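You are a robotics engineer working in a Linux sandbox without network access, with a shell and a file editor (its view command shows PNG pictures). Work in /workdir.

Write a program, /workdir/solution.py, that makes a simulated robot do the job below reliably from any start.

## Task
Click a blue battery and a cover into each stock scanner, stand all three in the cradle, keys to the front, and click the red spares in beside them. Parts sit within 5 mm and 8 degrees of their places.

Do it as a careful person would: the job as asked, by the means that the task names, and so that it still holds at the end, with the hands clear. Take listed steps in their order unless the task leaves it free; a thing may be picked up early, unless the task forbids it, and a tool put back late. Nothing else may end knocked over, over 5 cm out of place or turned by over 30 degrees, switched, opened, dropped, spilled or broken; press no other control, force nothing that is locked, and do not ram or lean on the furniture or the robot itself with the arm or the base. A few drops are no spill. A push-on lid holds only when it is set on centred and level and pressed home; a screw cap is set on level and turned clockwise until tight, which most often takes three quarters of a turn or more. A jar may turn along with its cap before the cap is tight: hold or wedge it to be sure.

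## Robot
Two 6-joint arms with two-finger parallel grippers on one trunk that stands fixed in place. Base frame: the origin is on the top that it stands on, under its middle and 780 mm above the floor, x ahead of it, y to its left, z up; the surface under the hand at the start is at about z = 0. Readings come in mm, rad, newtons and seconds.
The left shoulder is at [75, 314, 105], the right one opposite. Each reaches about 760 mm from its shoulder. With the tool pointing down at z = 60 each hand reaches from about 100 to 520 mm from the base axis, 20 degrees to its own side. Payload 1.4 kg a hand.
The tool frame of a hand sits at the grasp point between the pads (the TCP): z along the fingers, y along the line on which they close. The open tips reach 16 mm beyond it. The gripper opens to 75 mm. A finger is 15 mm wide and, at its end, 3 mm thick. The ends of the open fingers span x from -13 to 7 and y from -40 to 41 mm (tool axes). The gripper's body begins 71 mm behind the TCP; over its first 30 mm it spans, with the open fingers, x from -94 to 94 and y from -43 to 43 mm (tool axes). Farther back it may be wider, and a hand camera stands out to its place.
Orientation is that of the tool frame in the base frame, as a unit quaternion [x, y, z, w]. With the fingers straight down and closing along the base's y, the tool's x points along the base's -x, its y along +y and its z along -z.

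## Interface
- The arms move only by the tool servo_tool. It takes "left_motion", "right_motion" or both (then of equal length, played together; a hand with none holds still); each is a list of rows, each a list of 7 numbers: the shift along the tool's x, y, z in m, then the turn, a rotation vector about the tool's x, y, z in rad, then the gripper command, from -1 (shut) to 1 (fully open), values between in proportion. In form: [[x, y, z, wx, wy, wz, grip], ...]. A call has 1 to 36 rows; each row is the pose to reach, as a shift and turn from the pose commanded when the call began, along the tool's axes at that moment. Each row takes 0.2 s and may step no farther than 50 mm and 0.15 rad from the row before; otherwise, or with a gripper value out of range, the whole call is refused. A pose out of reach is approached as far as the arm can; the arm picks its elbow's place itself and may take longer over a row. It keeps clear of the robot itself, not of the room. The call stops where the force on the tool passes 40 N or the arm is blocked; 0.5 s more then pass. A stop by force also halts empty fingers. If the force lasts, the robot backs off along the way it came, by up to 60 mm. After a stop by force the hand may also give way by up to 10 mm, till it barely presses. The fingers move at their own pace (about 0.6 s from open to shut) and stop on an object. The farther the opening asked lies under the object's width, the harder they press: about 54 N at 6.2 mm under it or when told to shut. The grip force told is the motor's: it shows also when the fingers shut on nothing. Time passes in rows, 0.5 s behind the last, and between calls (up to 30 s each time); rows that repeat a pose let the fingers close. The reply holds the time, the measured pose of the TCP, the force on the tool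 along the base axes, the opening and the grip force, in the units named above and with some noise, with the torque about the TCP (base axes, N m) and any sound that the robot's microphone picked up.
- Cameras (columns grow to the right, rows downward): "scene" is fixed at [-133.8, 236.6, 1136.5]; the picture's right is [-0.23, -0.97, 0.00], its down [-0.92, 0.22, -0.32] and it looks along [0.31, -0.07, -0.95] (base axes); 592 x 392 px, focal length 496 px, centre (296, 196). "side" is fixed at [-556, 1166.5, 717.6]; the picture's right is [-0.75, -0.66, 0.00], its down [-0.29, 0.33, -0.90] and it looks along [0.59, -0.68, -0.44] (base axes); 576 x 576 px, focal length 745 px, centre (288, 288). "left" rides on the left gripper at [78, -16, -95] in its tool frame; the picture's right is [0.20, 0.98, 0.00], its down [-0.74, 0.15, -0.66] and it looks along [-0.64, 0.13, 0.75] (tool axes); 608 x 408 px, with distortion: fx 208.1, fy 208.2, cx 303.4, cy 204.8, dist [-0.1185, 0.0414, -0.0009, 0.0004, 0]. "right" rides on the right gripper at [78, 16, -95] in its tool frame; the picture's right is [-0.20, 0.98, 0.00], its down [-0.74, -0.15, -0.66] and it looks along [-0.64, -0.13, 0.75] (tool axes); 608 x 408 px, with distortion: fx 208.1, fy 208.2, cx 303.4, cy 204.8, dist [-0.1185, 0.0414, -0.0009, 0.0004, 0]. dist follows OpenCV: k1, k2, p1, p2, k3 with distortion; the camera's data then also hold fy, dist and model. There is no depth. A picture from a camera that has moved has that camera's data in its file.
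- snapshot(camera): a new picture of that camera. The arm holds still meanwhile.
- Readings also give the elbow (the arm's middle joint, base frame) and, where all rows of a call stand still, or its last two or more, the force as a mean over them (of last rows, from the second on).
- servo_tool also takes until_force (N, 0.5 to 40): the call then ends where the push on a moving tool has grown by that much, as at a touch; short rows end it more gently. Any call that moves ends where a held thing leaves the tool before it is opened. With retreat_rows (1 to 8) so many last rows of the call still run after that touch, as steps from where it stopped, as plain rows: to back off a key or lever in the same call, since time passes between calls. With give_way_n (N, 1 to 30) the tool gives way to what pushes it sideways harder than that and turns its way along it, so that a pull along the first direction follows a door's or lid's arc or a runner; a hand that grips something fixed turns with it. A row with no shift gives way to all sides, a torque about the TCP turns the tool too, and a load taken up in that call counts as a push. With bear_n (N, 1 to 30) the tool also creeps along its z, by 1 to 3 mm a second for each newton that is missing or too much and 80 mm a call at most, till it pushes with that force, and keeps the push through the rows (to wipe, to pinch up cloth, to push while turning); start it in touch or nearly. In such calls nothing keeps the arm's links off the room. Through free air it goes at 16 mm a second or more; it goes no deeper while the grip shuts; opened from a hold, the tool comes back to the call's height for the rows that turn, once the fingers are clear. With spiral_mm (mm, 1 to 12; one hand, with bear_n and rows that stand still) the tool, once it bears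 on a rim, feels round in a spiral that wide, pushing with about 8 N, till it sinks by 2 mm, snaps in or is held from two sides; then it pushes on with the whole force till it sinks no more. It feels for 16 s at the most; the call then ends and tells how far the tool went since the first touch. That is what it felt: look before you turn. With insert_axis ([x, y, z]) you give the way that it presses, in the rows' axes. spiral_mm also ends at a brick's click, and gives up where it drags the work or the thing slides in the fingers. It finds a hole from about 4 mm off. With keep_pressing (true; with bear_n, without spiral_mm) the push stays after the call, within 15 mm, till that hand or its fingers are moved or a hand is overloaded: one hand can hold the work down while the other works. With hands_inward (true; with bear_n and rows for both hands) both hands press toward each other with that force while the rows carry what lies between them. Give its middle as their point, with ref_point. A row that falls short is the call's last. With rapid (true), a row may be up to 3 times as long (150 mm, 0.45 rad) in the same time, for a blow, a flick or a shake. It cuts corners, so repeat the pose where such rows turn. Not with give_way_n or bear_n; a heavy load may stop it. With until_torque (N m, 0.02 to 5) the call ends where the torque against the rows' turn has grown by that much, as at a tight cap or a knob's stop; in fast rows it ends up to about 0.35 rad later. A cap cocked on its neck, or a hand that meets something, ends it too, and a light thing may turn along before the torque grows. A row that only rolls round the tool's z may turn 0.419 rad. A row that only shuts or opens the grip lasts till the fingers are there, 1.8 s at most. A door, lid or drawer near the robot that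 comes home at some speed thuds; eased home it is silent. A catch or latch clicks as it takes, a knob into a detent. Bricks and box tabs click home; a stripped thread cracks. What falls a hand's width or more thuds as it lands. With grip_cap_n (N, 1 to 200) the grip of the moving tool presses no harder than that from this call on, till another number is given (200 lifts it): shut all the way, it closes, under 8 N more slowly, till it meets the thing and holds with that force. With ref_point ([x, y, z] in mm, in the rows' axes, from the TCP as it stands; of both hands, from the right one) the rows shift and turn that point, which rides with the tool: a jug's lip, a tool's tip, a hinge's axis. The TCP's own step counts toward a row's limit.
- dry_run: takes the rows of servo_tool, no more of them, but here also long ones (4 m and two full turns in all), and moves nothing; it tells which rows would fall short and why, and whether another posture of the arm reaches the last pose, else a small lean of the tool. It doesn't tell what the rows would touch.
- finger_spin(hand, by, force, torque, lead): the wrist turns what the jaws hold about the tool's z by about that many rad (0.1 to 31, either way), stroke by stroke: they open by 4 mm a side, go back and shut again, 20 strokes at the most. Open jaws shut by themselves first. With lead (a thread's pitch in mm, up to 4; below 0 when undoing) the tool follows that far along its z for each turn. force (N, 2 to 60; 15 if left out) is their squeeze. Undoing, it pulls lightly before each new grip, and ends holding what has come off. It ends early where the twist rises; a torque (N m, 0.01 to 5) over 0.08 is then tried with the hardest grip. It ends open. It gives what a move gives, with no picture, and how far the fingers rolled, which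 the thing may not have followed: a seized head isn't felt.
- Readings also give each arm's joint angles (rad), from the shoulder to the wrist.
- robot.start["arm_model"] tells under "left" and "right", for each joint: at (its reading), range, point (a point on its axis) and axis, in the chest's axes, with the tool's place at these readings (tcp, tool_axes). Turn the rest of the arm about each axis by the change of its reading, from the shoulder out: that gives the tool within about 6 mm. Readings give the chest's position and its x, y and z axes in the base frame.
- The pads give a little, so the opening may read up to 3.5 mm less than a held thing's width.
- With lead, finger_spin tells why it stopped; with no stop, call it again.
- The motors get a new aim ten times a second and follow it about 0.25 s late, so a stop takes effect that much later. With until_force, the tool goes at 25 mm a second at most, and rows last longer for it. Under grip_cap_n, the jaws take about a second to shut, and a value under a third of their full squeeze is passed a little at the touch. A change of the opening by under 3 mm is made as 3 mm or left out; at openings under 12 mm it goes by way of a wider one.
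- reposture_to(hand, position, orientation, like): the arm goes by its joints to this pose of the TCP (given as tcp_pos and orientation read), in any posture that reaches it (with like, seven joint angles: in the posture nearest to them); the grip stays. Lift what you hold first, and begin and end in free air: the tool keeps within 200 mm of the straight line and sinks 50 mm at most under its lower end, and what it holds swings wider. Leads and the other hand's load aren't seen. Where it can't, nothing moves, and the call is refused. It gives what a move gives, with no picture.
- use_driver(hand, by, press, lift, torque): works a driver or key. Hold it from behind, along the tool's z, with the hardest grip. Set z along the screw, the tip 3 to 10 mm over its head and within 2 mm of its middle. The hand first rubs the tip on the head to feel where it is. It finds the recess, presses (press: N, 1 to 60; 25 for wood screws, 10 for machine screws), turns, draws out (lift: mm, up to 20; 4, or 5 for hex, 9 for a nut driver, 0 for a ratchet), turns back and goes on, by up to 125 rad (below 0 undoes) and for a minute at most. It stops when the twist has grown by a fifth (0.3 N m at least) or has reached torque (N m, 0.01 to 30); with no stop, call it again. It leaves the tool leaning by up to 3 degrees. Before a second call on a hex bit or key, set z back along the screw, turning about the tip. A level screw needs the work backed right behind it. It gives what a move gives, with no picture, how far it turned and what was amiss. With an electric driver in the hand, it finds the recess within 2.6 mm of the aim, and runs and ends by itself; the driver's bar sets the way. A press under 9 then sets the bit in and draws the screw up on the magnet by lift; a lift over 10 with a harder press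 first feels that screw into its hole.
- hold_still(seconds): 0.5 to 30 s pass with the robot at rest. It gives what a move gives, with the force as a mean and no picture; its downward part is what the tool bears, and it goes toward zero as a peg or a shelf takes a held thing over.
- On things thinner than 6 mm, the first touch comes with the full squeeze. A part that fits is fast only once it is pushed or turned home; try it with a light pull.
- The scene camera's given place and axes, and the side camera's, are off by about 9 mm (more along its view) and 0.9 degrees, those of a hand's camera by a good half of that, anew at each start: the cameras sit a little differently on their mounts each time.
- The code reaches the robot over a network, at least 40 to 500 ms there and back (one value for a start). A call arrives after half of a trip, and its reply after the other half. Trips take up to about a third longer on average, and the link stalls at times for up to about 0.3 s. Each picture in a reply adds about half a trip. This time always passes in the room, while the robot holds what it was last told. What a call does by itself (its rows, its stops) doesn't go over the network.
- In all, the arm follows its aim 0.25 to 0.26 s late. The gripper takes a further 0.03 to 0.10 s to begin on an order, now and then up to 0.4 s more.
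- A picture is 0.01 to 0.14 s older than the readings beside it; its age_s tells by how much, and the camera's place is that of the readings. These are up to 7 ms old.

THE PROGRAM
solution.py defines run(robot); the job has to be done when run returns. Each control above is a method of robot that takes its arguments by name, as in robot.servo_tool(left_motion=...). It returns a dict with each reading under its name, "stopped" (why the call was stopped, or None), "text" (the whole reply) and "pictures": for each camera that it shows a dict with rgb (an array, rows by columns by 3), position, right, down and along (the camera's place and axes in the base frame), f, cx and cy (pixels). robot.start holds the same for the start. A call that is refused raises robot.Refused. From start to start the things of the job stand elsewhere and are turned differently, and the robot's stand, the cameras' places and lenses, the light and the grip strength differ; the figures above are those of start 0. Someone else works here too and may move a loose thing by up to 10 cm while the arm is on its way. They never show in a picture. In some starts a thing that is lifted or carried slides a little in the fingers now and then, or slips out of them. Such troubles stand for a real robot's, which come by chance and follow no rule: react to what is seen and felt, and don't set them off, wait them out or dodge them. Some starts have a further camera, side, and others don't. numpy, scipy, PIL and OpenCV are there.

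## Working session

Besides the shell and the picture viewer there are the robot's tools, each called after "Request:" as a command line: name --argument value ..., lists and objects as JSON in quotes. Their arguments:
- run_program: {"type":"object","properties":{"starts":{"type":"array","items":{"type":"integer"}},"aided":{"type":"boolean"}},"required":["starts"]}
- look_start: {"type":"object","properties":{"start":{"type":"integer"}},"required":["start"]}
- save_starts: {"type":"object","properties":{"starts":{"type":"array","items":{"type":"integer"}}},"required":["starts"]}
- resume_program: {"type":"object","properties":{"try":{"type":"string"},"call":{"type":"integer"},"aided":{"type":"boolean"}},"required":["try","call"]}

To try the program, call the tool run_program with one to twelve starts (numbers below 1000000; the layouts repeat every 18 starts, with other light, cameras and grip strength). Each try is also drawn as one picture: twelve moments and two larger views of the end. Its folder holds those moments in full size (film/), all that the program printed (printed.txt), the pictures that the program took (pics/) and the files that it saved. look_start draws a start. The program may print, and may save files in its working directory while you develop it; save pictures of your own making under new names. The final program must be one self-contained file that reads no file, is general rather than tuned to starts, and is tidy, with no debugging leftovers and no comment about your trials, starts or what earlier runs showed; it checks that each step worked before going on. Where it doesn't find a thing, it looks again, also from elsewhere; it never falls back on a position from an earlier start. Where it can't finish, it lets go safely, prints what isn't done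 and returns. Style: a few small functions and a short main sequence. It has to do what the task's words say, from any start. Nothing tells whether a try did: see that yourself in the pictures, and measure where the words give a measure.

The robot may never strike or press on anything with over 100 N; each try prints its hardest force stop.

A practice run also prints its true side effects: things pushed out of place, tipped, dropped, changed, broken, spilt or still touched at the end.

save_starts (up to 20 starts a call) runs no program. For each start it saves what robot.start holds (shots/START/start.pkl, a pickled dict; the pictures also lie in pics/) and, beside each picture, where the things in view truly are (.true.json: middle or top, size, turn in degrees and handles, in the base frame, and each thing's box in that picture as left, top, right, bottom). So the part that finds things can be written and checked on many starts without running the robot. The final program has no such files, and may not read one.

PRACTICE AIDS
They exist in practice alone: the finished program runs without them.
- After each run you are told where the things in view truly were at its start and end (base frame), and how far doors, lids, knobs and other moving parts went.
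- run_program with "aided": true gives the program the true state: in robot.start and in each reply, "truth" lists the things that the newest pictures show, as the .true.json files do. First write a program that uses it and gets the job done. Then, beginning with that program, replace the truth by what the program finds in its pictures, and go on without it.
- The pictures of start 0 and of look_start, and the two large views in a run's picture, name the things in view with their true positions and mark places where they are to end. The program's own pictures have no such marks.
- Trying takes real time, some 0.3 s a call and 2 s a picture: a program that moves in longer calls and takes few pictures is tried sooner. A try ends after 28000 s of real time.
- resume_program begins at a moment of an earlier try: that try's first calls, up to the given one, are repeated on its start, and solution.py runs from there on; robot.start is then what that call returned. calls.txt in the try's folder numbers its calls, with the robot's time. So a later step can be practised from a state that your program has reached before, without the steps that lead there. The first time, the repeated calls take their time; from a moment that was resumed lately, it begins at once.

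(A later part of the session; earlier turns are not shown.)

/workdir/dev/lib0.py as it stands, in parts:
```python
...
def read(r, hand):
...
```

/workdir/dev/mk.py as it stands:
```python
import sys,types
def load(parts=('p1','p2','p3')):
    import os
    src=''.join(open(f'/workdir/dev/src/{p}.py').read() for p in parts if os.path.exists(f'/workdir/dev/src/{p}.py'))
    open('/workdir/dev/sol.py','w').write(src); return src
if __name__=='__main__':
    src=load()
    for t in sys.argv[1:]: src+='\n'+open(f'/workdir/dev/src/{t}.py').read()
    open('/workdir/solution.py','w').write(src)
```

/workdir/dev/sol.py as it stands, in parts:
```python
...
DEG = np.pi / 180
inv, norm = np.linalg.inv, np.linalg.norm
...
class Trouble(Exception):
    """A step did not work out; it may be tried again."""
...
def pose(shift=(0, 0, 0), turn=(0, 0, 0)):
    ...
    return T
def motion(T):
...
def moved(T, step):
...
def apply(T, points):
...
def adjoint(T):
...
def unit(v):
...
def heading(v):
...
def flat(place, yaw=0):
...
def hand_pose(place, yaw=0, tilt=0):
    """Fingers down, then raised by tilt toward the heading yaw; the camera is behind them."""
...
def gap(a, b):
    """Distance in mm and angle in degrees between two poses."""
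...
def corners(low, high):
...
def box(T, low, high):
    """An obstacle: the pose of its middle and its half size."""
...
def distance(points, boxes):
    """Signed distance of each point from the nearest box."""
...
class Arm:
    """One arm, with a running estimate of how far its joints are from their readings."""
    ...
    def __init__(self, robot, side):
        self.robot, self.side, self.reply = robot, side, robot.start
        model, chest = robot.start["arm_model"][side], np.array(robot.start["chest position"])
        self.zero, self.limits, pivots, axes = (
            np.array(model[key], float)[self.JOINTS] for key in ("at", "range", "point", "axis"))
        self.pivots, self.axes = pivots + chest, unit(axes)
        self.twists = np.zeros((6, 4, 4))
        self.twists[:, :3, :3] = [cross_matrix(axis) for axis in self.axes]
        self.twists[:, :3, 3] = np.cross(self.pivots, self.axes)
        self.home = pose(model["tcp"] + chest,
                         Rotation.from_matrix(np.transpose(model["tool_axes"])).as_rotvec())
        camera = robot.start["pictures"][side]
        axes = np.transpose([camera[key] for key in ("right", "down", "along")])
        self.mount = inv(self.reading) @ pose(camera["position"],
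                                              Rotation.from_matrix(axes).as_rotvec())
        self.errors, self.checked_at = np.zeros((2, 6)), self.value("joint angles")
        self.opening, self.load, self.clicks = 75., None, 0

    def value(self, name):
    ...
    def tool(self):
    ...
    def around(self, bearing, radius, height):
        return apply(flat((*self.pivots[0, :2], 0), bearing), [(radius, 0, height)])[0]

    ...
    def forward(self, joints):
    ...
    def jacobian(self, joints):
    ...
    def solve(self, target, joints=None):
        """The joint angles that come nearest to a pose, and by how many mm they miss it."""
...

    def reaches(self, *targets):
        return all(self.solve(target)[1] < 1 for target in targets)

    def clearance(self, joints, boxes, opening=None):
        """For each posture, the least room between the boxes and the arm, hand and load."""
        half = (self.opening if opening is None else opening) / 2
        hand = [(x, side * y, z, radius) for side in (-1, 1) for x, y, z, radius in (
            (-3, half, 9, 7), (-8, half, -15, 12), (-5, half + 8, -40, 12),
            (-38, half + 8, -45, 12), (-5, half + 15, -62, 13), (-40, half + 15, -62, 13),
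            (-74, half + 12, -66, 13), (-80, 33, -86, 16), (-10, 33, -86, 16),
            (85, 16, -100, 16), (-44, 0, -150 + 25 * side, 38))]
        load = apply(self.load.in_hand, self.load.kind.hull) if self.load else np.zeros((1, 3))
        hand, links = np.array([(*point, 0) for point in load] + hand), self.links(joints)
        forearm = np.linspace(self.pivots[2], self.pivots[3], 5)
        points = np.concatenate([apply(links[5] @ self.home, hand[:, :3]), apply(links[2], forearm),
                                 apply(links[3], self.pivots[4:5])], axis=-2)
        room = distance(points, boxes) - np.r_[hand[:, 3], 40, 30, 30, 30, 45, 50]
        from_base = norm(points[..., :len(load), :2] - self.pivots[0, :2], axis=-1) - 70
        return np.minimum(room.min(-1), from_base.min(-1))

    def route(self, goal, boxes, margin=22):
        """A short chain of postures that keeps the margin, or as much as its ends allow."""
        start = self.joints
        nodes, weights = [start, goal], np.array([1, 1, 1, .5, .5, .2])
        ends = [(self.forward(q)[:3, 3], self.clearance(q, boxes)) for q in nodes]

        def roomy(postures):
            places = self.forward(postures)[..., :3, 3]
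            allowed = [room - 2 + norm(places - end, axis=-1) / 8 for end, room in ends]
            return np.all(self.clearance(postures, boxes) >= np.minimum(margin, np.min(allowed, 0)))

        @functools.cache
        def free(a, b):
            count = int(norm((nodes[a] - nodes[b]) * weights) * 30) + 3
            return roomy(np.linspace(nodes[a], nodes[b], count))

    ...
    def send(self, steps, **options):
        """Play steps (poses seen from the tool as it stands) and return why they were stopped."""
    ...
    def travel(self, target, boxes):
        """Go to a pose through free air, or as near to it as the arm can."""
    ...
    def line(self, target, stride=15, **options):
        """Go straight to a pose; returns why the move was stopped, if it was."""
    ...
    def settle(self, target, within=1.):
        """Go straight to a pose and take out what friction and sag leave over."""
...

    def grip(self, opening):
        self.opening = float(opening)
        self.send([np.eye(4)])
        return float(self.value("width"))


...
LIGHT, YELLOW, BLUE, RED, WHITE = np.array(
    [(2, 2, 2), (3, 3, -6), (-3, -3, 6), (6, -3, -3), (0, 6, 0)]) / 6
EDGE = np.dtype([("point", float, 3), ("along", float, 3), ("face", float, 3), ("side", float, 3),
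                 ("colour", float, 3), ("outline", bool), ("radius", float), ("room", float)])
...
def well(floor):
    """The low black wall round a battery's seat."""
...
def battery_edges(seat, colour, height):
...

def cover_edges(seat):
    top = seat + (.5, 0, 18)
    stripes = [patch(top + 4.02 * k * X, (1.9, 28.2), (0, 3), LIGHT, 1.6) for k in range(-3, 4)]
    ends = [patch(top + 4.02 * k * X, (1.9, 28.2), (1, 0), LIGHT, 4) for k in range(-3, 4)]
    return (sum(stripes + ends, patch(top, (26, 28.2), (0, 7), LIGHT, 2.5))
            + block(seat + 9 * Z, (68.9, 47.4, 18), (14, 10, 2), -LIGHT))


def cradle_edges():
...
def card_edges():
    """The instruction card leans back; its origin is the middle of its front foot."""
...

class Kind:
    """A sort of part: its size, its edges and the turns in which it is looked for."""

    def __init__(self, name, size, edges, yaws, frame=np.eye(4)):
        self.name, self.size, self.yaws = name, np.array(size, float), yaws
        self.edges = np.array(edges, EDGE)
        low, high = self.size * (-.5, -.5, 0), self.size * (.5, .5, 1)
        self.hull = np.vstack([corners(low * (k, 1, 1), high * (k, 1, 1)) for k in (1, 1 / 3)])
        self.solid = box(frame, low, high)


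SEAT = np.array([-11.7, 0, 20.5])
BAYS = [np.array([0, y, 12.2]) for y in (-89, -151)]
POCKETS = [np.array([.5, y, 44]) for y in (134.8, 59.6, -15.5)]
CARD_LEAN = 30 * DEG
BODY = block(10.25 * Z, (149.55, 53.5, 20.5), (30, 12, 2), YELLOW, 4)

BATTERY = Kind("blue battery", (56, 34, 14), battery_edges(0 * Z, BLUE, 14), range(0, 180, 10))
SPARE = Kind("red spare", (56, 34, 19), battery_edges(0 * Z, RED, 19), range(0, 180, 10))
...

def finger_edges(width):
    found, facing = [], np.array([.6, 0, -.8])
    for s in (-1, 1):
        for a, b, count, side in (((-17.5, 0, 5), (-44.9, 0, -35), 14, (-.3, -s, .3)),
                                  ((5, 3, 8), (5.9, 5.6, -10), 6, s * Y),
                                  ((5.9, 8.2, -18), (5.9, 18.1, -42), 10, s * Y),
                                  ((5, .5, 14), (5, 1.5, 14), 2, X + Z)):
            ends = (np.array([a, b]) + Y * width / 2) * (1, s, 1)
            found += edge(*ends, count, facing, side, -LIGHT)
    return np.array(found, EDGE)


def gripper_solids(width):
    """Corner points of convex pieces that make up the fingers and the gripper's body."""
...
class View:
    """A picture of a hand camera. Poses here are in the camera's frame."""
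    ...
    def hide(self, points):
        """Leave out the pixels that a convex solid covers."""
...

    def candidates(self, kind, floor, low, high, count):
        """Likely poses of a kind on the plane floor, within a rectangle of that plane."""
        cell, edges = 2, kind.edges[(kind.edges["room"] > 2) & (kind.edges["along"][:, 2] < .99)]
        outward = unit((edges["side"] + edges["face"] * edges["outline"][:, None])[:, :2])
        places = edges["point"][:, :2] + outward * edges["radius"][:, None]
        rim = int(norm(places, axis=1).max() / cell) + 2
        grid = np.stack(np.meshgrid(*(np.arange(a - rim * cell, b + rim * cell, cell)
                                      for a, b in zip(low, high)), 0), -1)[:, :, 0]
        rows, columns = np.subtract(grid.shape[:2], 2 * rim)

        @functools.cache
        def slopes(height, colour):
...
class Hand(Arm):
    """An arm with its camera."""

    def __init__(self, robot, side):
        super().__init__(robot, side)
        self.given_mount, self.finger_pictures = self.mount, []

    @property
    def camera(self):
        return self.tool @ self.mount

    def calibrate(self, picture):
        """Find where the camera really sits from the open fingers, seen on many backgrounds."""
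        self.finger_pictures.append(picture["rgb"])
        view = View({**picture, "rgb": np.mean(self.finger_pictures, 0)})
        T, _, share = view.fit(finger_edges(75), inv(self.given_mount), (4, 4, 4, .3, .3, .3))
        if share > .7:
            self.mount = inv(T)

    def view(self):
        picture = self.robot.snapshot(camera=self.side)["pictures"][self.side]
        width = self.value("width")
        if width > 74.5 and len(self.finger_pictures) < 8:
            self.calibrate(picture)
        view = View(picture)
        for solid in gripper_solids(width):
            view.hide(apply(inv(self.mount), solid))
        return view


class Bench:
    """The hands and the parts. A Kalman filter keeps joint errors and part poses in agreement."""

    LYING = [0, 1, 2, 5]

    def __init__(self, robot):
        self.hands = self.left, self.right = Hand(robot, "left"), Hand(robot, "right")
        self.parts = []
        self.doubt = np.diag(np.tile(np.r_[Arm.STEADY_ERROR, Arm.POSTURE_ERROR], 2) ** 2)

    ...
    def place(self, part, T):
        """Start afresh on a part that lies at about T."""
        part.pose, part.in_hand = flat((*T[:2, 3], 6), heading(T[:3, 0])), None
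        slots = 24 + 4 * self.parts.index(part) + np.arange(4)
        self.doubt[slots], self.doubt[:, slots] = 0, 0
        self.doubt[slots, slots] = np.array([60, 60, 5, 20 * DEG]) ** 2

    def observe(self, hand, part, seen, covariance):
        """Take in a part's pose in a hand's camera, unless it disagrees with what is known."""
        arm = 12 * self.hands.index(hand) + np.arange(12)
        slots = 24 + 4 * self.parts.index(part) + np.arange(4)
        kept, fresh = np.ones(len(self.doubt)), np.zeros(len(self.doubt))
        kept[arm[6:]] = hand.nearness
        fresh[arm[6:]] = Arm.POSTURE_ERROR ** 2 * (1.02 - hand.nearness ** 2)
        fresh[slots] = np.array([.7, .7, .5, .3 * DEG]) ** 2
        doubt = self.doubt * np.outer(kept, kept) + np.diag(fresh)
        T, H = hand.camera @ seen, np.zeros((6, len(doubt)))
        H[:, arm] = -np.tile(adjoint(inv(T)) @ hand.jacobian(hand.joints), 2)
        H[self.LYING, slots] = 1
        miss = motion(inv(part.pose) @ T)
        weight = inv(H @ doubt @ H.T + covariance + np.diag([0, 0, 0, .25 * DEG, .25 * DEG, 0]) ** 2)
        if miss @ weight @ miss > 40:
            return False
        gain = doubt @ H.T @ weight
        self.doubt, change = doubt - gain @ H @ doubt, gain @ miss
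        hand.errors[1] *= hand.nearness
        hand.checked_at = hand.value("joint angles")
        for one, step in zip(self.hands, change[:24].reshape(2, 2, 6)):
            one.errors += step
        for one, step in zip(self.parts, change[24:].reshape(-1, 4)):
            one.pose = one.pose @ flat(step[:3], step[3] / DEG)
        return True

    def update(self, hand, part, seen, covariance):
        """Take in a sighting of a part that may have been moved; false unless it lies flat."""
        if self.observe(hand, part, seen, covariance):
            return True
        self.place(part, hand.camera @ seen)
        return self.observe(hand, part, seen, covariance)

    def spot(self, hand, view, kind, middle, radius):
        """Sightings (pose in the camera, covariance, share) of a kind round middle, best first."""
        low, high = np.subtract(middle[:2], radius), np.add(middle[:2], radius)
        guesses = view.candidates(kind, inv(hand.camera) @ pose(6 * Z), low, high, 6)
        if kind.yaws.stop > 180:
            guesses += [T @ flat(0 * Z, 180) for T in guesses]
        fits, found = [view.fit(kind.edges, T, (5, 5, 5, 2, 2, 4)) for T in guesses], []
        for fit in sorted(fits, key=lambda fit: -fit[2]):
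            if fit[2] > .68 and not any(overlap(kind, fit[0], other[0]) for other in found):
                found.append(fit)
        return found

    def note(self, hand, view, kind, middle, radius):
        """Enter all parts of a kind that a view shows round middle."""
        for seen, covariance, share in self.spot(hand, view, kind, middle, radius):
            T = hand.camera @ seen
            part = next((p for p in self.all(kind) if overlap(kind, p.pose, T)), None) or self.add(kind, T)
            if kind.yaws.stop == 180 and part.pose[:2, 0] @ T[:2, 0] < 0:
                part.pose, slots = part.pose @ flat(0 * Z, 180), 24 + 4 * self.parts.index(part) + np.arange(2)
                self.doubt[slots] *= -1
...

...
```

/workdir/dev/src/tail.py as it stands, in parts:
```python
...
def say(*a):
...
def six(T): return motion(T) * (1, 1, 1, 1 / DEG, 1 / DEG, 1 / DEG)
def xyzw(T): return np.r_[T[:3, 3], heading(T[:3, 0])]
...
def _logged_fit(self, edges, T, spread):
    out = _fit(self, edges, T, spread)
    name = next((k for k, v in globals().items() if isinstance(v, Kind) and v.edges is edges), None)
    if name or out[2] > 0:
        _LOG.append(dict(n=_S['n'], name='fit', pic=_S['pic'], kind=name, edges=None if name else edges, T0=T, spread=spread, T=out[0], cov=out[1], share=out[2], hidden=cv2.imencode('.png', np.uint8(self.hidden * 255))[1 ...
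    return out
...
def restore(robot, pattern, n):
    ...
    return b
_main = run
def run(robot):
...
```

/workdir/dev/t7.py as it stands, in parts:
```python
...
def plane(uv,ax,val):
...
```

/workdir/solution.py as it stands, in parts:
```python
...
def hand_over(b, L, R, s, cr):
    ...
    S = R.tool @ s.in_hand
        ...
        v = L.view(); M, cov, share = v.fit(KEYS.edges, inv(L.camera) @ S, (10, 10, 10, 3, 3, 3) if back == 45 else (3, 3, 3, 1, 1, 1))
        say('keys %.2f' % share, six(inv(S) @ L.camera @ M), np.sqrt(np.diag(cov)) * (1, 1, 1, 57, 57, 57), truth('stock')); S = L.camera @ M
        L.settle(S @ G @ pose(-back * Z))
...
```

View /tmp/a.png

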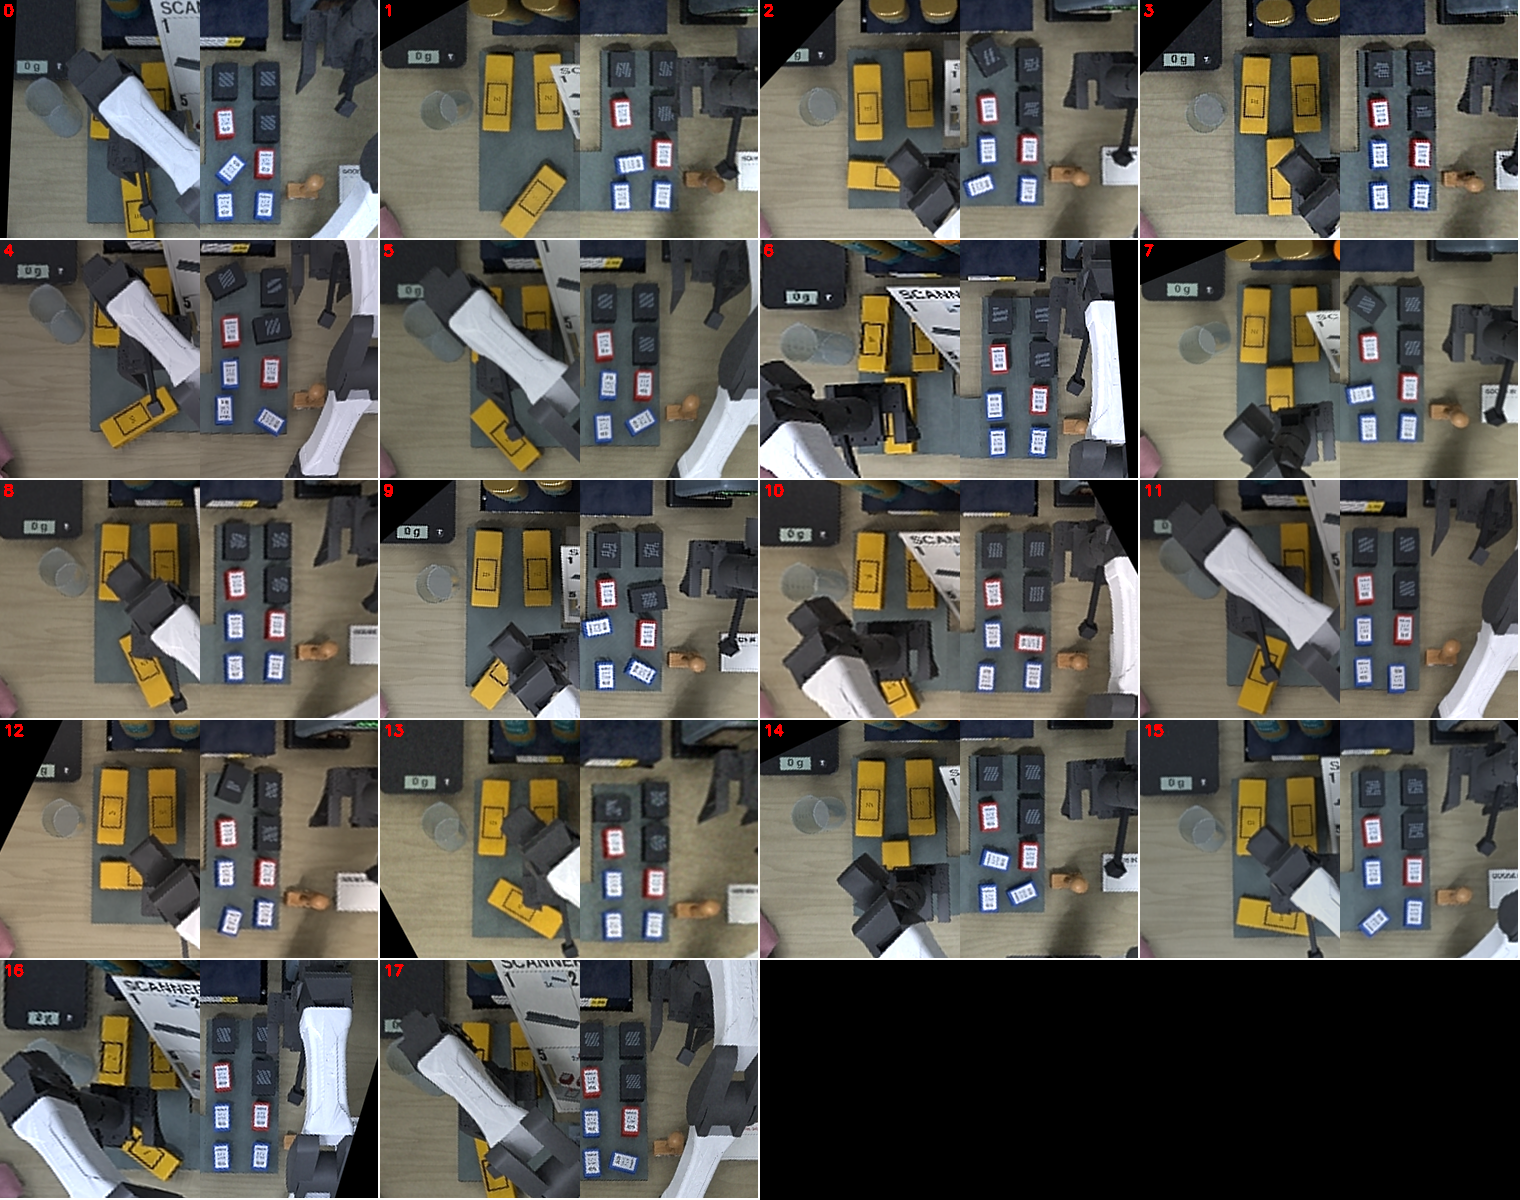

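```bash
cd /workdir/dev; cp -r src src_c2; python3 - <<'E'
import re
p=open('src/p1.py').read()
old=p[p.index("        hand = [(x, side * y, z, radius)"):p.index("        load = apply(self.load.in_hand")]
new='''        hand = [(x, side * y, z, radius) for side in (-1, 1) for x, y, z, radius in (
            (3, half, 12, 4), (-9, half, 12, 4), (1, half + 1, -3, 5), (-18, half + 1, -3, 5),
            (0, half + 1, -17, 8), (-25, half + 1, -17, 8), (-5, half + 7, -40, 12),
            (-38, half + 7, -45, 12), (-5, half + 15, -62, 13), (-40, half + 15, -62, 13),
            (-74, half + 12, -66, 13), (-80, 30, -86, 16), (-45, 30, -86, 16), (-10, 30, -86, 16),
            (85, 16, -100, 16), (-44, 0, -150 + 25 * side, 38))]
'''
p=p.replace(old,new)
p=p.replace('''    def reaches(self, *targets):
        return all(self.solve(target)[1] < 1 for target in targets)

''','''    def room(self, target, boxes, opening):
        """The clearance at a pose; far below zero if the pose is out of reach."""
        joints, miss = self.solve(target)
        return self.clearance(joints, boxes, opening) if miss < 1 else -99

''')
p=p.replace('''        ends = [(self.forward(q)[:3, 3], self.clearance(q, boxes)) for q in nodes]
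''','''        ends = [(self.forward(q)[:3, 3], self.clearance(q, boxes)) for q in nodes]
        if ends[1][1] < -4:
            raise Trouble(f"the {self.side} arm has no room where it should go")
''')
p=p.replace('''    def grip(self, opening):''','''    def bear(self, force, rows, **options):
        """Press straight down."""
        down = [float(share) for share in -self.tool[2, :3]]
        return self.send([np.eye(4)] * rows, bear_n=force, insert_axis=down, **options)

    def grip(self, opening):''')
open('src/p1.py','w').write(p)

p=open('src/p2.py').read()
p=p.replace('''def cover_edges(seat):
    top = seat + (.5, 0, 18)
''','''def cover_edges(seat, way):
    """A cover's stripes lie a little off its middle, toward one end or the other."""
    top = seat + (way / 2, 0, 18)
''')
old=p[p.index("class Kind:"):p.index("SEAT = np.array")]
p=p.replace(old,'''class Kind:
    """A sort of part: its size, its sets of edges and the turns in which it is looked for."""

    def __init__(self, name, size, yaws, *looks, frame=np.eye(4)):
        self.name, self.size, self.yaws = name, np.array(size, float), yaws
        self.looks = [np.array(edges, EDGE) for edges in looks]
        low, high = self.size * (-.5, -.5, 0), self.size * (.5, .5, 1)
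        self.hull = np.vstack([corners(low * (k, 1, 1), high * (k, 1, 1)) for k in (1, 1 / 3)])
        self.solid = box(frame, low, high)


''')
old=p[p.index("BATTERY = Kind("):p.index("def finger_edges")]
p=p.replace(old,'''HALF_TURN, FULL_TURN, SQUARE = range(0, 180, 10), range(0, 360, 5), range(-20, 21, 2)

BATTERY = Kind("blue battery", (56, 34, 14), HALF_TURN, battery_edges(0 * Z, BLUE, 14))
SPARE = Kind("red spare", (56, 34, 19), HALF_TURN, battery_edges(0 * Z, RED, 19))
COVER = Kind("cover", (70, 48, 18), HALF_TURN, *(cover_edges(0 * Z, way) for way in (1, -1)))
EMPTY = Kind("empty scanner", (150, 54, 24), FULL_TURN, BODY + well(SEAT))
LOADED = Kind("scanner with battery", (150, 54, 35), FULL_TURN,
              BODY + battery_edges(SEAT + 3.6 * Z, BLUE, 10.4))
CLOSED = Kind("scanner with cover", (150, 54, 39), FULL_TURN,
              *(BODY + cover_edges(SEAT, way) for way in (1, -1)))
UPRIGHT = Kind("upright scanner", (150, 54, 39), FULL_TURN, BODY)
CRADLE = Kind("cradle", (100, 364, 44), SQUARE, cradle_edges())
CARD = Kind("card", (170, 432, 310), SQUARE, card_edges(),
            frame=pose(turn=CARD_LEAN * Y) @ pose(80 * X))


''')
p=p.replace('''    def candidates(self, kind, floor, low, high, count):
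        """Likely poses of a kind on the plane floor, within a rectangle of that plane."""
        cell, edges = 2, kind.edges[(kind.edges["room"] > 2) & (kind.edges["along"][:, 2] < .99)]
''','''    def find(self, kind, T, spread):
        return max((self.fit(edges, T, spread) for edges in kind.looks), key=lambda fit: fit[2])

    def candidates(self, kind, floor, low, high, count):
        """Likely poses of a kind on the plane floor, within a rectangle of that plane."""
        cell, edges = 2, kind.looks[0]
        edges = edges[(edges["room"] > 2) & (edges["along"][:, 2] < .99)]
''')
open('src/p2.py','w').write(p)
E
cat > src/p3.py <<'E'


# ---------------------------------------------------------------- the map

class Part:
    def __init__(self, kind, T):
        self.kind, self.pose, self.share = kind, T, 0
        self.in_hand, self.lost, self.done, self.laid_out = None, False, False, False


class Hand(Arm):
    """An arm with its camera."""

    def __init__(self, robot, side):
        super().__init__(robot, side)
        self.given_mount, self.finger_pictures = self.mount, []

    @property
    def camera(self):
        return self.tool @ self.mount

    @property
    def holding(self):
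        span = np.abs(self.load.in_hand[1, :3]) @ self.load.kind.size
        return -9 < self.value("width") - span < 4

    def calibrate(self, picture):
        """Find where the camera really sits from the open fingers, seen on many backgrounds."""
        self.finger_pictures.append(picture["rgb"])
        view = View({**picture, "rgb": np.mean(self.finger_pictures, 0)})
        T, _, share = view.fit(finger_edges(75), inv(self.given_mount), (4, 4, 4, .3, .3, .3))
        if share > .7:
            self.mount = inv(T)

    def view(self):
        """A new picture, without the fingers and the load; checks how the load sits."""
        picture = self.robot.snapshot(camera=self.side)["pictures"][self.side]
        width = self.value("width")
        if width > 74.5 and len(self.finger_pictures) < 8:
            self.calibrate(picture)
        view = View(picture)
        for solid in gripper_solids(width):
            view.hide(apply(inv(self.mount), solid))
        if self.load:
            self.check_load(view)
            view.hide(apply(inv(self.mount) @ self.load.in_hand, self.load.kind.hull))
        return view

    def check_load(self, view):
        part = self.load
        if not self.holding:
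            raise Trouble(f"the {part.kind.name} is not in the fingers")
        across = np.abs(part.in_hand[1, :3])
        for doubt in (1, 3):
            spread = np.r_[(3 - across) * doubt, 1.5 + 2.5 * across * doubt]
            seen, _, share = view.find(part.kind, inv(self.mount) @ part.in_hand, spread)
            say('inhand', part.kind.name, '%.2f' % share, six(inv(part.in_hand) @ self.mount @ seen))  # dev
            if share > .55:
                part.in_hand = self.mount @ seen
                return


class Bench:
    """The hands and the parts. A Kalman filter keeps joint errors and part poses in agreement."""

    LYING = [0, 1, 2, 5]

    def __init__(self, robot):
        self.hands = self.left, self.right = Hand(robot, "left"), Hand(robot, "right")
        self.parts, self.pockets, self.bays = [], list(POCKETS), list(BAYS)
        self.doubt = np.diag(np.tile(np.r_[Arm.STEADY_ERROR, Arm.POSTURE_ERROR], 2) ** 2)

    def all(self, *kinds):
        return [part for part in self.parts if part.kind in kinds and part.share and not part.done]

    @property
    def cradle(self):
        return max(self.all(CRADLE), key=lambda part: part.share)

    def slots(self, part):
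        return 24 + 4 * self.parts.index(part) + np.arange(4)

    def add(self, kind, T):
        self.parts.append(Part(kind, T))
        self.doubt = np.pad(self.doubt, (0, 4))
        self.place(self.parts[-1], T)
        return self.parts[-1]

    def place(self, part, T):
        """Start afresh on a part that lies at about T."""
        part.pose, part.in_hand = flat((*T[:2, 3], 6), heading(T[:3, 0])), None
        slots = self.slots(part)
        self.doubt[slots], self.doubt[:, slots] = 0, 0
        self.doubt[slots, slots] = np.array([60, 60, 5, 20 * DEG]) ** 2

    def observe(self, hand, part, seen, covariance):
        """Take in a part's pose in a hand's camera, unless it disagrees with what is known."""
        arm, slots = 12 * self.hands.index(hand) + np.arange(12), self.slots(part)
        if part.kind.yaws is HALF_TURN and (inv(part.pose) @ hand.camera @ seen)[0, 0] < 0:
            seen, signs = seen @ flat(0 * Z, 180), np.array([-1, -1, 1] * 2)
            covariance = covariance * np.outer(signs, signs)
        kept, fresh = np.ones(len(self.doubt)), np.zeros(len(self.doubt))
        kept[arm[6:]] = hand.nearness
        fresh[arm[6:]] = Arm.POSTURE_ERROR ** 2 * (1.02 - hand.nearness ** 2)
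        fresh[slots] = np.array([.7, .7, .5, .3 * DEG]) ** 2
        doubt = self.doubt * np.outer(kept, kept) + np.diag(fresh)
        T, H = hand.camera @ seen, np.zeros((6, len(doubt)))
        H[:, arm] = -np.tile(adjoint(inv(T)) @ hand.jacobian(hand.joints), 2)
        H[self.LYING, slots] = 1
        miss = motion(inv(part.pose) @ T)
        weight = inv(H @ doubt @ H.T + covariance + np.diag([0, 0, 0, .25 * DEG, .25 * DEG, 0]) ** 2)
        say('  obs', part.kind.name, xyzw(part.pose), 'miss', six(inv(part.pose) @ T), 'chi %.0f' % (miss @ weight @ miss), 'dq', hand.offsets / DEG)  # dev
        if miss @ weight @ miss > 40:
            return False
        gain = doubt @ H.T @ weight
        self.doubt, change = doubt - gain @ H @ doubt, gain @ miss
        hand.errors[1] *= hand.nearness
        hand.checked_at = hand.value("joint angles")
        for one, step in zip(self.hands, change[:24].reshape(2, 2, 6)):
            one.errors += step
        for one, step in zip(self.parts, change[24:].reshape(-1, 4)):
            one.pose = one.pose @ flat(step[:3], step[3] / DEG)
        part.lost = False
        return True

    def update(self, hand, part, seen, covariance):
        """Take in a sighting of a part that may have been moved; false unless it lies flat."""
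        if self.observe(hand, part, seen, covariance):
            return True
        self.place(part, hand.camera @ seen)
        return self.observe(hand, part, seen, covariance)

    def view(self, hand):
        view = hand.view()
        for part in self.parts:
            if part.kind is UPRIGHT and part.done:
                view.hide(apply(inv(hand.camera) @ part.pose, part.kind.hull))
        return view

    def spot(self, hand, view, kind, middle, radius):
        """Sightings (pose in the camera, covariance, share) of a kind round middle, best first."""
        low, high = np.subtract(middle[:2], radius), np.add(middle[:2], radius)
        guesses = view.candidates(kind, inv(hand.camera) @ pose(6 * Z), low, high, 6)
        if kind.yaws is FULL_TURN:
            guesses += [T @ flat(0 * Z, 180) for T in guesses]
        fits, found = [view.find(kind, T, (5, 5, 5, 2, 2, 4)) for T in guesses], []
        for fit in sorted(fits, key=lambda fit: -fit[2]):
            if fit[2] > .68 and not any(overlap(kind, fit[0], other[0]) for other in found):
                found.append(fit)
        return found

    def owner(self, kind, T):
        """The known part that lies where a part of this kind was seen, if any."""
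        for part in self.parts:
            if (part.share and not part.lost and part.in_hand is None and part.kind is not CARD
                    and overlap(part.kind, part.pose, T, .7 if part.kind is kind else .5)):
                return part

    def note(self, hand, view, kind, middle, radius):
        """Enter all parts of a kind that a view shows round middle."""
        for seen, covariance, share in self.spot(hand, view, kind, middle, radius):
            T = hand.camera @ seen
            twins = [part for part in self.all(kind) if part.lost or kind.yaws is SQUARE]
            part = self.owner(kind, T) or (twins[0] if twins else self.add(kind, T))
            say(' note', kind.name, '%.2f' % share, xyzw(T))  # dev
            if part.kind is kind and (self.observe(hand, part, seen, covariance) or (
                    (share > part.share or part.lost) and self.update(hand, part, seen, covariance))):
                part.share = max(part.share, share)

    def locate(self, hand, part):
        """Look at a part; it may have been moved."""
        view = self.view(hand)
        seen, covariance, share = view.find(part.kind, inv(hand.camera) @ part.pose,
                                            (6, 6, 5, 1.5, 1.5, 4))
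        say('locate', part.kind.name, '%.2f' % share)  # dev
        if share > .45 and self.observe(hand, part, seen, covariance):
            return
        sightings = [(seen, covariance, share)] * int(share > .75)
        for seen, covariance, _ in sightings or self.spot(hand, view, part.kind, part.pose[:3, 3], 130):
            if (self.owner(part.kind, hand.camera @ seen) in (part, None)
                    and self.update(hand, part, seen, covariance)):
                return
        part.lost = True
        raise Trouble(f"the {part.kind.name} is not where it was")

    def obstacles(self, *but):
        """The top, the mast, the parts and the space for other things round the work."""
        boxes = [box(np.eye(4), (-500, -1200, -200), (1200, 1200, 0)),
                 box(np.eye(4), (-80, -55, 0), (30, 55, 900))]
        parts = [part for part in self.parts if part.share and part.in_hand is None]
        if self.all(CRADLE):
            frame = self.cradle.pose
            used = apply(inv(frame), np.vstack([apply(part.pose, part.kind.hull) for part in parts
                                                if part.kind is not CARD]))
            far, left = np.maximum((305, 422), used.max(0)[:2] + (10, 10))
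            right = min(-582, used[:, 1].min() - 20)
            boxes += [box(frame, (far, -900, -8), (600, 900, 260)),
                      box(frame, (100, left, -8), (600, 900, 92)),
                      box(frame, (-60, -900, -8), (60, right, 75))]
        return boxes + [(part.pose @ part.kind.solid[0], part.kind.solid[1])
                        for part in parts if part not in but]

    def go(self, hand, target, *but):
        hand.travel(target, self.obstacles(*but))

    def look_out(self, hand, target, kinds):
        """Look for parts from a pose, if there is a way to it."""
        try:
            self.go(hand, target)
        except Trouble:
            return
        view, ahead = self.view(hand), target[:3, 2] / -target[2, 2]
        for kind in kinds:
            self.note(hand, view, kind, target[:3, 3] + 160 * ahead, 190)

    def survey(self, hand, wanted, lookouts):
        """Look from one place after another until the wanted numbers of parts are known."""
        for bearing, radius, tilt in lookouts:
            if all(sum(not part.lost for part in self.all(kind)) >= count
                   for kind, count in wanted.items()):
                return
            self.look_out(hand, hand_pose(hand.around(bearing, radius, 150), bearing, tilt), wanted)

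    def search(self, hand, part):
        """Look for a lost part from several sides of its last known place."""
        for turn, back in ((0, 40), (50, 60), (-50, 60), (0, 140), (0, -60), (90, 0), (-90, 0)):
            side = flat((*part.pose[:2, 3], 0), hand.bearing(part.pose[:3, 3]) + turn)
            self.look_out(hand, side @ hand_pose((-back, 0, 150), 0, 10), [part.kind])
            if not part.lost:
                return
        part.share = 0
        raise Trouble(f"the {part.kind.name} cannot be found")


def overlap(kind, a, b, share=.7):
    return np.all(np.abs((inv(a) @ b)[:2, 3]) < share * kind.size[:2])
E
cat > src/p4.py <<'E'


# ---------------------------------------------------------------- handling

ENOUGH, PLENTY = 2, 6
SPOTS = [flat((x, -283, 0), -90) for x in (-38, 36, -122)]
HAND_OVER = hand_pose((-25, -260, 122), 90, 65) @ inv(hand_pose((15, 0, 18), 180))
BY_THE_TOP = pose((-58, 0, 10), -Y * 90 * DEG) @ hand_pose(0 * Z, 0, 20)
LOOKOUTS = {"left": [(70, 230, 20), (52, 330, 25), (45, 300, 15), (60, 380, 20), (90, 230, 15),
                     (50, 200, 10)],
            "right": [(35, 260, 10), (15, 400, 20), (15, 300, 10), (25, 180, 0), (25, 380, 10),
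                      (5, 380, 10), (45, 200, 10), (0, 230, 5), (60, 280, 10)]}


def grasps(kind):
    """Poses of the hand in a part's frame, each with its opening, the handiest first."""
    height, shifts, yaws, tilts = {
        BATTERY: (23.5, [0], (0, 180, 90, -90), (0, 10, 20)),
        SPARE: (24, [0], (90, -90, 0, 180), (0, 10, 20, 35, 42)),
        COVER: (20, [0], (0, 180), (0, 10, 20)),
        CLOSED: (18, (15, 30), (180, 0), (0, 10, 20)),
    }.get(kind, (18, (0, -20, 20), (0, 180), (0, 10, 20, 30)))
    return [(hand_pose((shift, 0, height + tilt / 20), yaw, tilt),
             kind.size[0 if yaw % 180 else 1] + 11)
            for tilt, shift, yaw in itertools.product(tilts, shifts, yaws)]


def choose(bench, hand, options, places, *but):
    """Of (hand pose, opening) options, one that has room on and over all the places, or None."""
    boxes, best, most = bench.obstacles(*but)[1:], None, ENOUGH
    for option in options:
        room = PLENTY
        for height, place in itertools.product((0, 45), places):
            room = min(room, hand.room(pose(height * Z) @ place @ option[0], boxes, option[1]))
            if room < most:
                break
        else:
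            best, most = option, room
        if most == PLENTY:
            break
    return best


def approach(bench, hand, part, target, opening):
    """Hover over a pose in a part's frame; false if the part turns out to have been moved."""
    planned = part.pose
    bench.go(hand, pose(45 * Z) @ part.pose @ target)
    hand.grip(opening)
    for height in (25, 21):
        bench.locate(hand, part)
        if max(gap(planned, part.pose)) > 12:
            return False
        hand.settle(pose(height * Z) @ part.pose @ target)
    return True


def take(bench, hand, part, grasp, opening):
    """Pick a part up; false if it has to be planned anew."""
    if not approach(bench, hand, part, grasp, opening):
        return False
    hand.line(part.pose @ grasp, until_force=12)
    if gap(hand.tool, part.pose @ grasp)[0] > 9:
        hand.line(part.pose @ grasp, until_force=12)
    if gap(hand.tool, part.pose @ grasp)[0] > 9:
        raise Trouble(f"the fingers do not get round the {part.kind.name}")
    hand.settle(part.pose @ grasp)
    say('grasp', part.kind.name, six(grasp), six(inv(part.pose @ grasp) @ hand.tool))  # dev
    part.in_hand, hand.load = inv(hand.tool) @ part.pose, part
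    hand.grip(0)
    hand.view()
    hand.shift(35 * Z)
    hand.view()
    return True


def let_go(bench, hand):
    """Open the fingers and lift them clear."""
    part, hand.load = hand.load, None
    bench.place(part, hand.tool @ part.in_hand)
    hand.grip(min(75, hand.value("width") + 12))
    hand.shift(50 * Z)


def put(bench, hand, place):
    part = hand.load
    bench.go(hand, pose(45 * Z) @ place @ inv(part.in_hand))
    hand.view()
    hand.settle(pose(28 * Z) @ place @ inv(part.in_hand))
    hand.line(pose(-16 * Z) @ place @ inv(part.in_hand), until_force=8)
    say('put', six(inv(place) @ hand.tool @ part.in_hand))  # dev
    let_go(bench, hand)
    bench.locate(hand, part)


def is_free(bench, part, place):
    return distance(apply(place, part.kind.hull), bench.obstacles(part)[1:]).min() > ENOUGH


def pull_out(bench, hand, part):
    """Slide a scanner, by the fingertips on its back, to where the fingers have room for it."""
    for length, slant in itertools.product((-90, 90, -150, 150), (.35, -.35, 0)):
        way = length * np.array([1, slant, 0])
        tips = SEAT + np.sign(way) * (12, 5, 0) + (part.kind is not EMPTY) * (part.kind.size - SEAT) * Z
        touches = [(hand_pose(tips, yaw, tilt) @ pose(turn=X * roll * DEG) @ pose(-16 * Z), 0)
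                   for tilt, roll, yaw in itertools.product((0, 15, 30), (0, 15, -15), (0, 180))]
        places = [part.pose @ pose(way * share) for share in (1, .5, 0)]
        if (all(is_free(bench, part, place) for place in places[:2])
                and choose(bench, hand, grasps(part.kind), places[:1], part)
                and (touch := choose(bench, hand, touches, places, part))):
            break
    else:
        raise Trouble(f"there is no room for the fingers at the {part.kind.name}")
    say('pull', way, six(touch[0]))  # dev
    hand.grip(30)
    if approach(bench, hand, part, touch[0], 30):
        hand.grip(0)
        hand.line(pose(-8 * Z) @ part.pose @ touch[0], until_force=5)
        say('pull touch', six(inv(part.pose) @ hand.tool @ inv(touch[0])))  # dev
        hand.shift(part.pose[:3, :3] @ way, stride=6, bear_n=4)
        say('pull end', six(inv(part.pose) @ hand.tool @ inv(touch[0])))  # dev
        bench.place(part, part.pose @ pose(way))
        hand.shift(60 * Z)
        hand.grip(65)
        bench.locate(hand, part)


def pick(bench, hand, part, goal, *but):
    """Pick a part up so that it can be set at goal; pull it out or turn it first if need be."""
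    for _ in range(6):
        if part.lost:
            bench.search(hand, part)
        if option := choose(bench, hand, grasps(part.kind), [part.pose, goal], part, *but):
            if take(bench, hand, part, *option):
                return
        elif choose(bench, hand, grasps(part.kind), [part.pose], part):
            turn_round(bench, hand, part, goal)
        else:
            pull_out(bench, hand, part)
    raise Trouble(f"the {part.kind.name} cannot be picked up")


def turn_round(bench, hand, part, goal):
    """Lay a part down in a free place, headed more as it is needed at goal."""
    middles = [(bench.cradle.pose @ spot)[:3, 3] for spot in SPOTS] + [part.pose[:3, 3]]
    for turn, middle in itertools.product((0, 30, -30, 60, -60), middles):
        place = flat(middle, heading(goal[:3, 1]) - 90 + turn)
        if is_free(bench, part, place) and (option := choose(
                bench, hand, grasps(part.kind), [part.pose, place], part)):
            if take(bench, hand, part, *option):
                put(bench, hand, place)
            return
    raise Trouble(f"there is no room to turn the {part.kind.name}")


def fetch(bench, hand, kind, goal, *but):
    """Pick up the handiest part of a kind, unless the hand holds one already."""
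    def choices():
        return [part for part in bench.all(kind) if not (part.laid_out and kind is EMPTY)]

    if not hand.load:
        if not choices():
            bench.survey(hand, {kind: len(bench.all(kind)) + 1}, LOOKOUTS[hand.side])
        if not choices():
            raise Trouble(f"no {kind.name} is to be seen")
        part = min(choices(), key=lambda part: (
            not part.lost, norm(part.pose[:2, 3] - (goal if kind is CLOSED else hand.base)[:2, 3])))
        pick(bench, hand, part, goal, *but)
    return hand.load


def lower(bench, hand, host, seat, heights):
    """Bring the load over a seat of host by sight and set it in."""
    def over(height):
        return pose(height * Z) @ host.pose @ seat @ inv(hand.load.in_hand)

    if host.lost:
        bench.search(hand, host)
    for _ in range(3):
        planned = host.pose
        bench.go(hand, over(heights[0]))
        bench.locate(hand, host)
        if max(gap(planned, host.pose)) < 15:
            break
    for height in heights[1:-1]:
        hand.settle(over(height), .6)
        bench.locate(hand, host)
    hand.settle(over(heights[-1]), .6)
    say('over', six(inv(host.pose @ seat) @ hand.tool @ hand.load.in_hand))  # dev
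    hand.line(over(-6), until_force=6)
    say('touch', six(inv(host.pose @ seat) @ hand.tool @ hand.load.in_hand))  # dev
    if (hand.tool - over(0))[2, 3] > 2.5:
        hand.bear(8, 4, spiral_mm=4)
        say('spiral', six(inv(host.pose @ seat) @ hand.tool @ hand.load.in_hand))  # dev
    return (hand.tool - over(0))[2, 3]


def click_in(bench, hand, host, seat):
    """Press the load home on a seat of host and let go; false, with it in hand, if no click."""
    part, clicks, pressed = hand.load, hand.clicks, 6
    if (host.pose @ seat)[:2, 0] @ (hand.tool @ part.in_hand)[:2, 0] < 0 and False:
        seat = seat @ flat(0 * Z, 180)
    seat = min((seat, seat @ flat(0 * Z, 180)), key=lambda seat: hand.solve(
        host.pose @ seat @ inv(part.in_hand))[1])
    lower(bench, hand, host, seat, (45, 20, 9, 8))
    for force in (14, 22, 30):
        if hand.clicks == clicks:
            hand.bear(pressed := force, 12)
            say('pressed', six(inv(host.pose @ seat) @ hand.tool @ hand.load.in_hand))  # dev
    hand.shift(.45 * pressed * Z)
    print(part.kind.name, part.pose[:2, 3].round(), 'on', bench.parts.index(host), hand.clicks > clicks, pressed)  # dev
    if hand.clicks == clicks:
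        hand.shift(45 * Z)
        return False
    let_go(bench, hand)
    part.share = 0
    return True


def park(bench, hand):
    bearing = 65 if hand is bench.left else 10
    bench.go(hand, hand_pose(hand.around(bearing, 230, 150), bearing, 10))


def recover(bench):
    """After a trouble: note what was dropped and lift the hands clear."""
    for hand in bench.hands:
        if hand.load and not hand.holding:
            hand.load.lost = True
            let_go(bench, hand)
        elif hand.tool[2, 3] < 90:
            hand.shift((90 - hand.tool[2, 3]) * Z)


# ---------------------------------------------------------------- the job

def explore(bench):
    left, right = bench.hands
    bench.survey(left, {EMPTY: 4}, LOOKOUTS["left"][:2])
    bench.survey(left, {CRADLE: 2, CARD: 1}, [(-20, 180, 10), (0, 200, 15)])
    bench.survey(left, {CRADLE: 1, CARD: 1}, [(-40, 200, 10), (20, 180, 10), (-10, 160, 20)])
    if not (bench.all(CRADLE) and bench.all(CARD)):
        raise Trouble("the cradle and the card are not both to be seen")
    bench.survey(left, {EMPTY: 3}, LOOKOUTS["left"][2:])
    bench.survey(right, {CRADLE: 2}, [(66, 380, 25)])
    bench.survey(right, {BATTERY: 3, SPARE: 2, COVER: 3}, LOOKOUTS["right"])
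    park(bench, right)
    for part in bench.parts: say('MAP', part.kind.name, xyzw(part.pose), '%.2f' % part.share)  # dev


def lay_out(bench, spot):
    """The left hand brings a scanner to where both hands reach it."""
    scanner = fetch(bench, bench.left, EMPTY, bench.cradle.pose @ spot)
    scanner.laid_out = True
    put(bench, bench.left, bench.cradle.pose @ spot)


def fit(bench, kind, before, after):
    """The right hand clicks a part into a scanner, trying one scanner after the other."""
    park(bench, bench.left)
    hosts = bench.all(before)
    if not hosts:
        raise Trouble(f"no {before.name} is to be seen")
    fetch(bench, bench.right, kind, hosts[0].pose @ flat(SEAT, 180), hosts[0])
    for host in hosts:
        if click_in(bench, bench.right, host, pose(SEAT)):
            host.kind = after
            return
    raise Trouble(f"the {kind.name} does not click")


def hand_over(bench):
    """The right hand raises a scanner upright; the left takes it by its top, from the keys' side."""
    left, right = bench.hands
    goal = bench.cradle.pose @ HAND_OVER
    park(bench, left)
    scanner = fetch(bench, right, CLOSED, goal)
    bench.go(right, goal @ inv(scanner.in_hand))
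    right.view()
    held = right.tool @ scanner.in_hand
    left.grip(75)
    bench.go(left, held @ BY_THE_TOP @ pose(-80 * Z))
    for back, doubt in ((45, 10), (25, 3), (0, 3), (0, 3)):
        seen, _, share = left.view().find(UPRIGHT, inv(left.camera) @ held, np.repeat((doubt, doubt / 3), 3))
        say('keys %.2f' % share, six(inv(held) @ left.camera @ seen))  # dev
        if share < .6:
            left.line(left.tool @ pose(-60 * Z))
            raise Trouble("the scanner is not seen in the right hand")
        held = left.camera @ seen
        left.settle(held @ BY_THE_TOP @ pose(-back * Z))
    if not 45 < left.grip(0) < 58:
        left.grip(75)
        left.line(left.tool @ pose(-60 * Z))
        raise Trouble("the left hand has missed the scanner")
    scanner.kind, scanner.in_hand = UPRIGHT, inv(left.tool) @ held
    left.load, right.load = scanner, None
    right.grip(75)
    right.line(right.tool @ pose(-50 * Z))
    park(bench, right)


def stand(bench, pocket):
    """Stand a scanner in a pocket of the cradle, keys to the front."""
    left, seat = bench.left, pose(pocket + 43 * Z, Y * 90 * DEG) @ pose(-10.25 * Z)
    if not left.load:
        hand_over(bench)
    scanner = left.load
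    left.view()
    if lower(bench, left, bench.cradle, seat, (55, 42, 38)) > 6:
        left.shift(50 * Z)
        raise Trouble("the scanner does not go into its pocket")
    let_go(bench, left)
    scanner.pose, scanner.done = bench.cradle.pose @ seat, True


def add_spare(bench):
    """The right hand clicks a spare into a free bay of the cradle."""
    park(bench, bench.left)
    fetch(bench, bench.right, SPARE, bench.cradle.pose @ pose(bench.bays[0]), bench.cradle)
    for k, bay in enumerate(bench.bays):
        if click_in(bench, bench.right, bench.cradle, pose(bay)):
            del bench.bays[k]
            return
    raise Trouble("the red spare does not click")


def attempt(bench, step, *details):
    for _ in range(5):
        try:
            say('STEP', step.__name__)  # dev
            step(bench, *details)
            return True
        except Trouble as trouble:
            say('TROUBLE', trouble)  # dev
            print(f"{step.__name__}: {trouble}")
            recover(bench)
    return False


def run(robot):
    bench = Bench(robot)
    steps = ([(explore,)] + [(lay_out, spot) for spot in SPOTS]
             + [(fit, BATTERY, EMPTY, LOADED)] * 3 + [(fit, COVER, LOADED, CLOSED)] * 3
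             + [(stand, pocket) for pocket in POCKETS] + [(add_spare,)] * 2)
    bench, steps = resumed(robot, bench, steps)  # dev
    while steps and attempt(bench, *steps[0]):
        steps.pop(0)
        bench.left_to_do = len(steps)  # dev
    print("not done:", [step[0].__name__ for step in steps])
    for hand in bench.hands:
        park(bench, hand)
E
python3 - <<'E'
p=open('/workdir/dev/src/p1.py').read()
p=p.replace('''        self.pivots, self.axes = pivots + chest, unit(axes)
''','''        self.pivots, self.axes = pivots + chest, unit(axes)
        self.base = pose((*self.pivots[0, :2], 0))
''')
p=p.replace("return apply(flat((*self.pivots[0, :2], 0), bearing), [(radius, 0, height)])[0]","return apply(self.base @ flat(0 * Z, bearing), [(radius, 0, height)])[0]")
open('/workdir/dev/src/p1.py','w').write(p)
p=open('/workdir/dev/src/tail.py').read()
p=p.replace("name = next((k for k, v in globals().items() if isinstance(v, Kind) and v.edges is edges), None)","name, look = next(((k, i) for k, v in globals().items() if isinstance(v, Kind) for i, e in enumerate(v.looks) if e is edges), (None, 0))")
p=p.replace("kind=name, edges","kind=name, look=look, edges").replace(", hidden=cv2.imencode('.png', np.uint8(self.hidden * 255))[1]","")
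p=p.replace("_main = run","""def resumed(robot, bench, steps):
    if not RESUME: return bench, steps
    b = restore(robot, *RESUME)
    return b, steps[-getattr(b, 'left_to_do', len(steps)):]
_main = run""")
open('/workdir/dev/src/tail.py','w').write(p)
open('/workdir/dev/mk.py','w').write('''import sys,re
def load(parts=('p1','p2','p3','p4')):
    src=''.join(open(f'/workdir/dev/src/{p}.py').read() for p in parts)
    open('/workdir/dev/sol.py','w').write(src+"\\ndef say(*a): pass\\ndef six(T): return motion(T) * (1, 1, 1, 1 / DEG, 1 / DEG, 1 / DEG)\\ndef xyzw(T): return np.r_[T[:3, 3], heading(T[:3, 0])]\\n"); return src
if __name__=='__main__':
    src=load(); a=sys.argv[1:]
    if a==['final']: src=''.join(l for l in src.splitlines(True) if not l.rstrip().endswith('# dev'))
    else: src+=open('/workdir/dev/src/tail.py').read()+'RESUME = %r\\n'%((a[0]+'*',int(a[1])) if a else None,)
    open('/workdir/solution.py','w').write(src)
''')
E
python3 mk.py && python3 -c "import ast;ast.parse(open('/workdir/solution.py').read())"; python3 -m pyflakes /workdir/solution.py 2>&1 | head
```

```text
python3.13: No module named pyflakes
```

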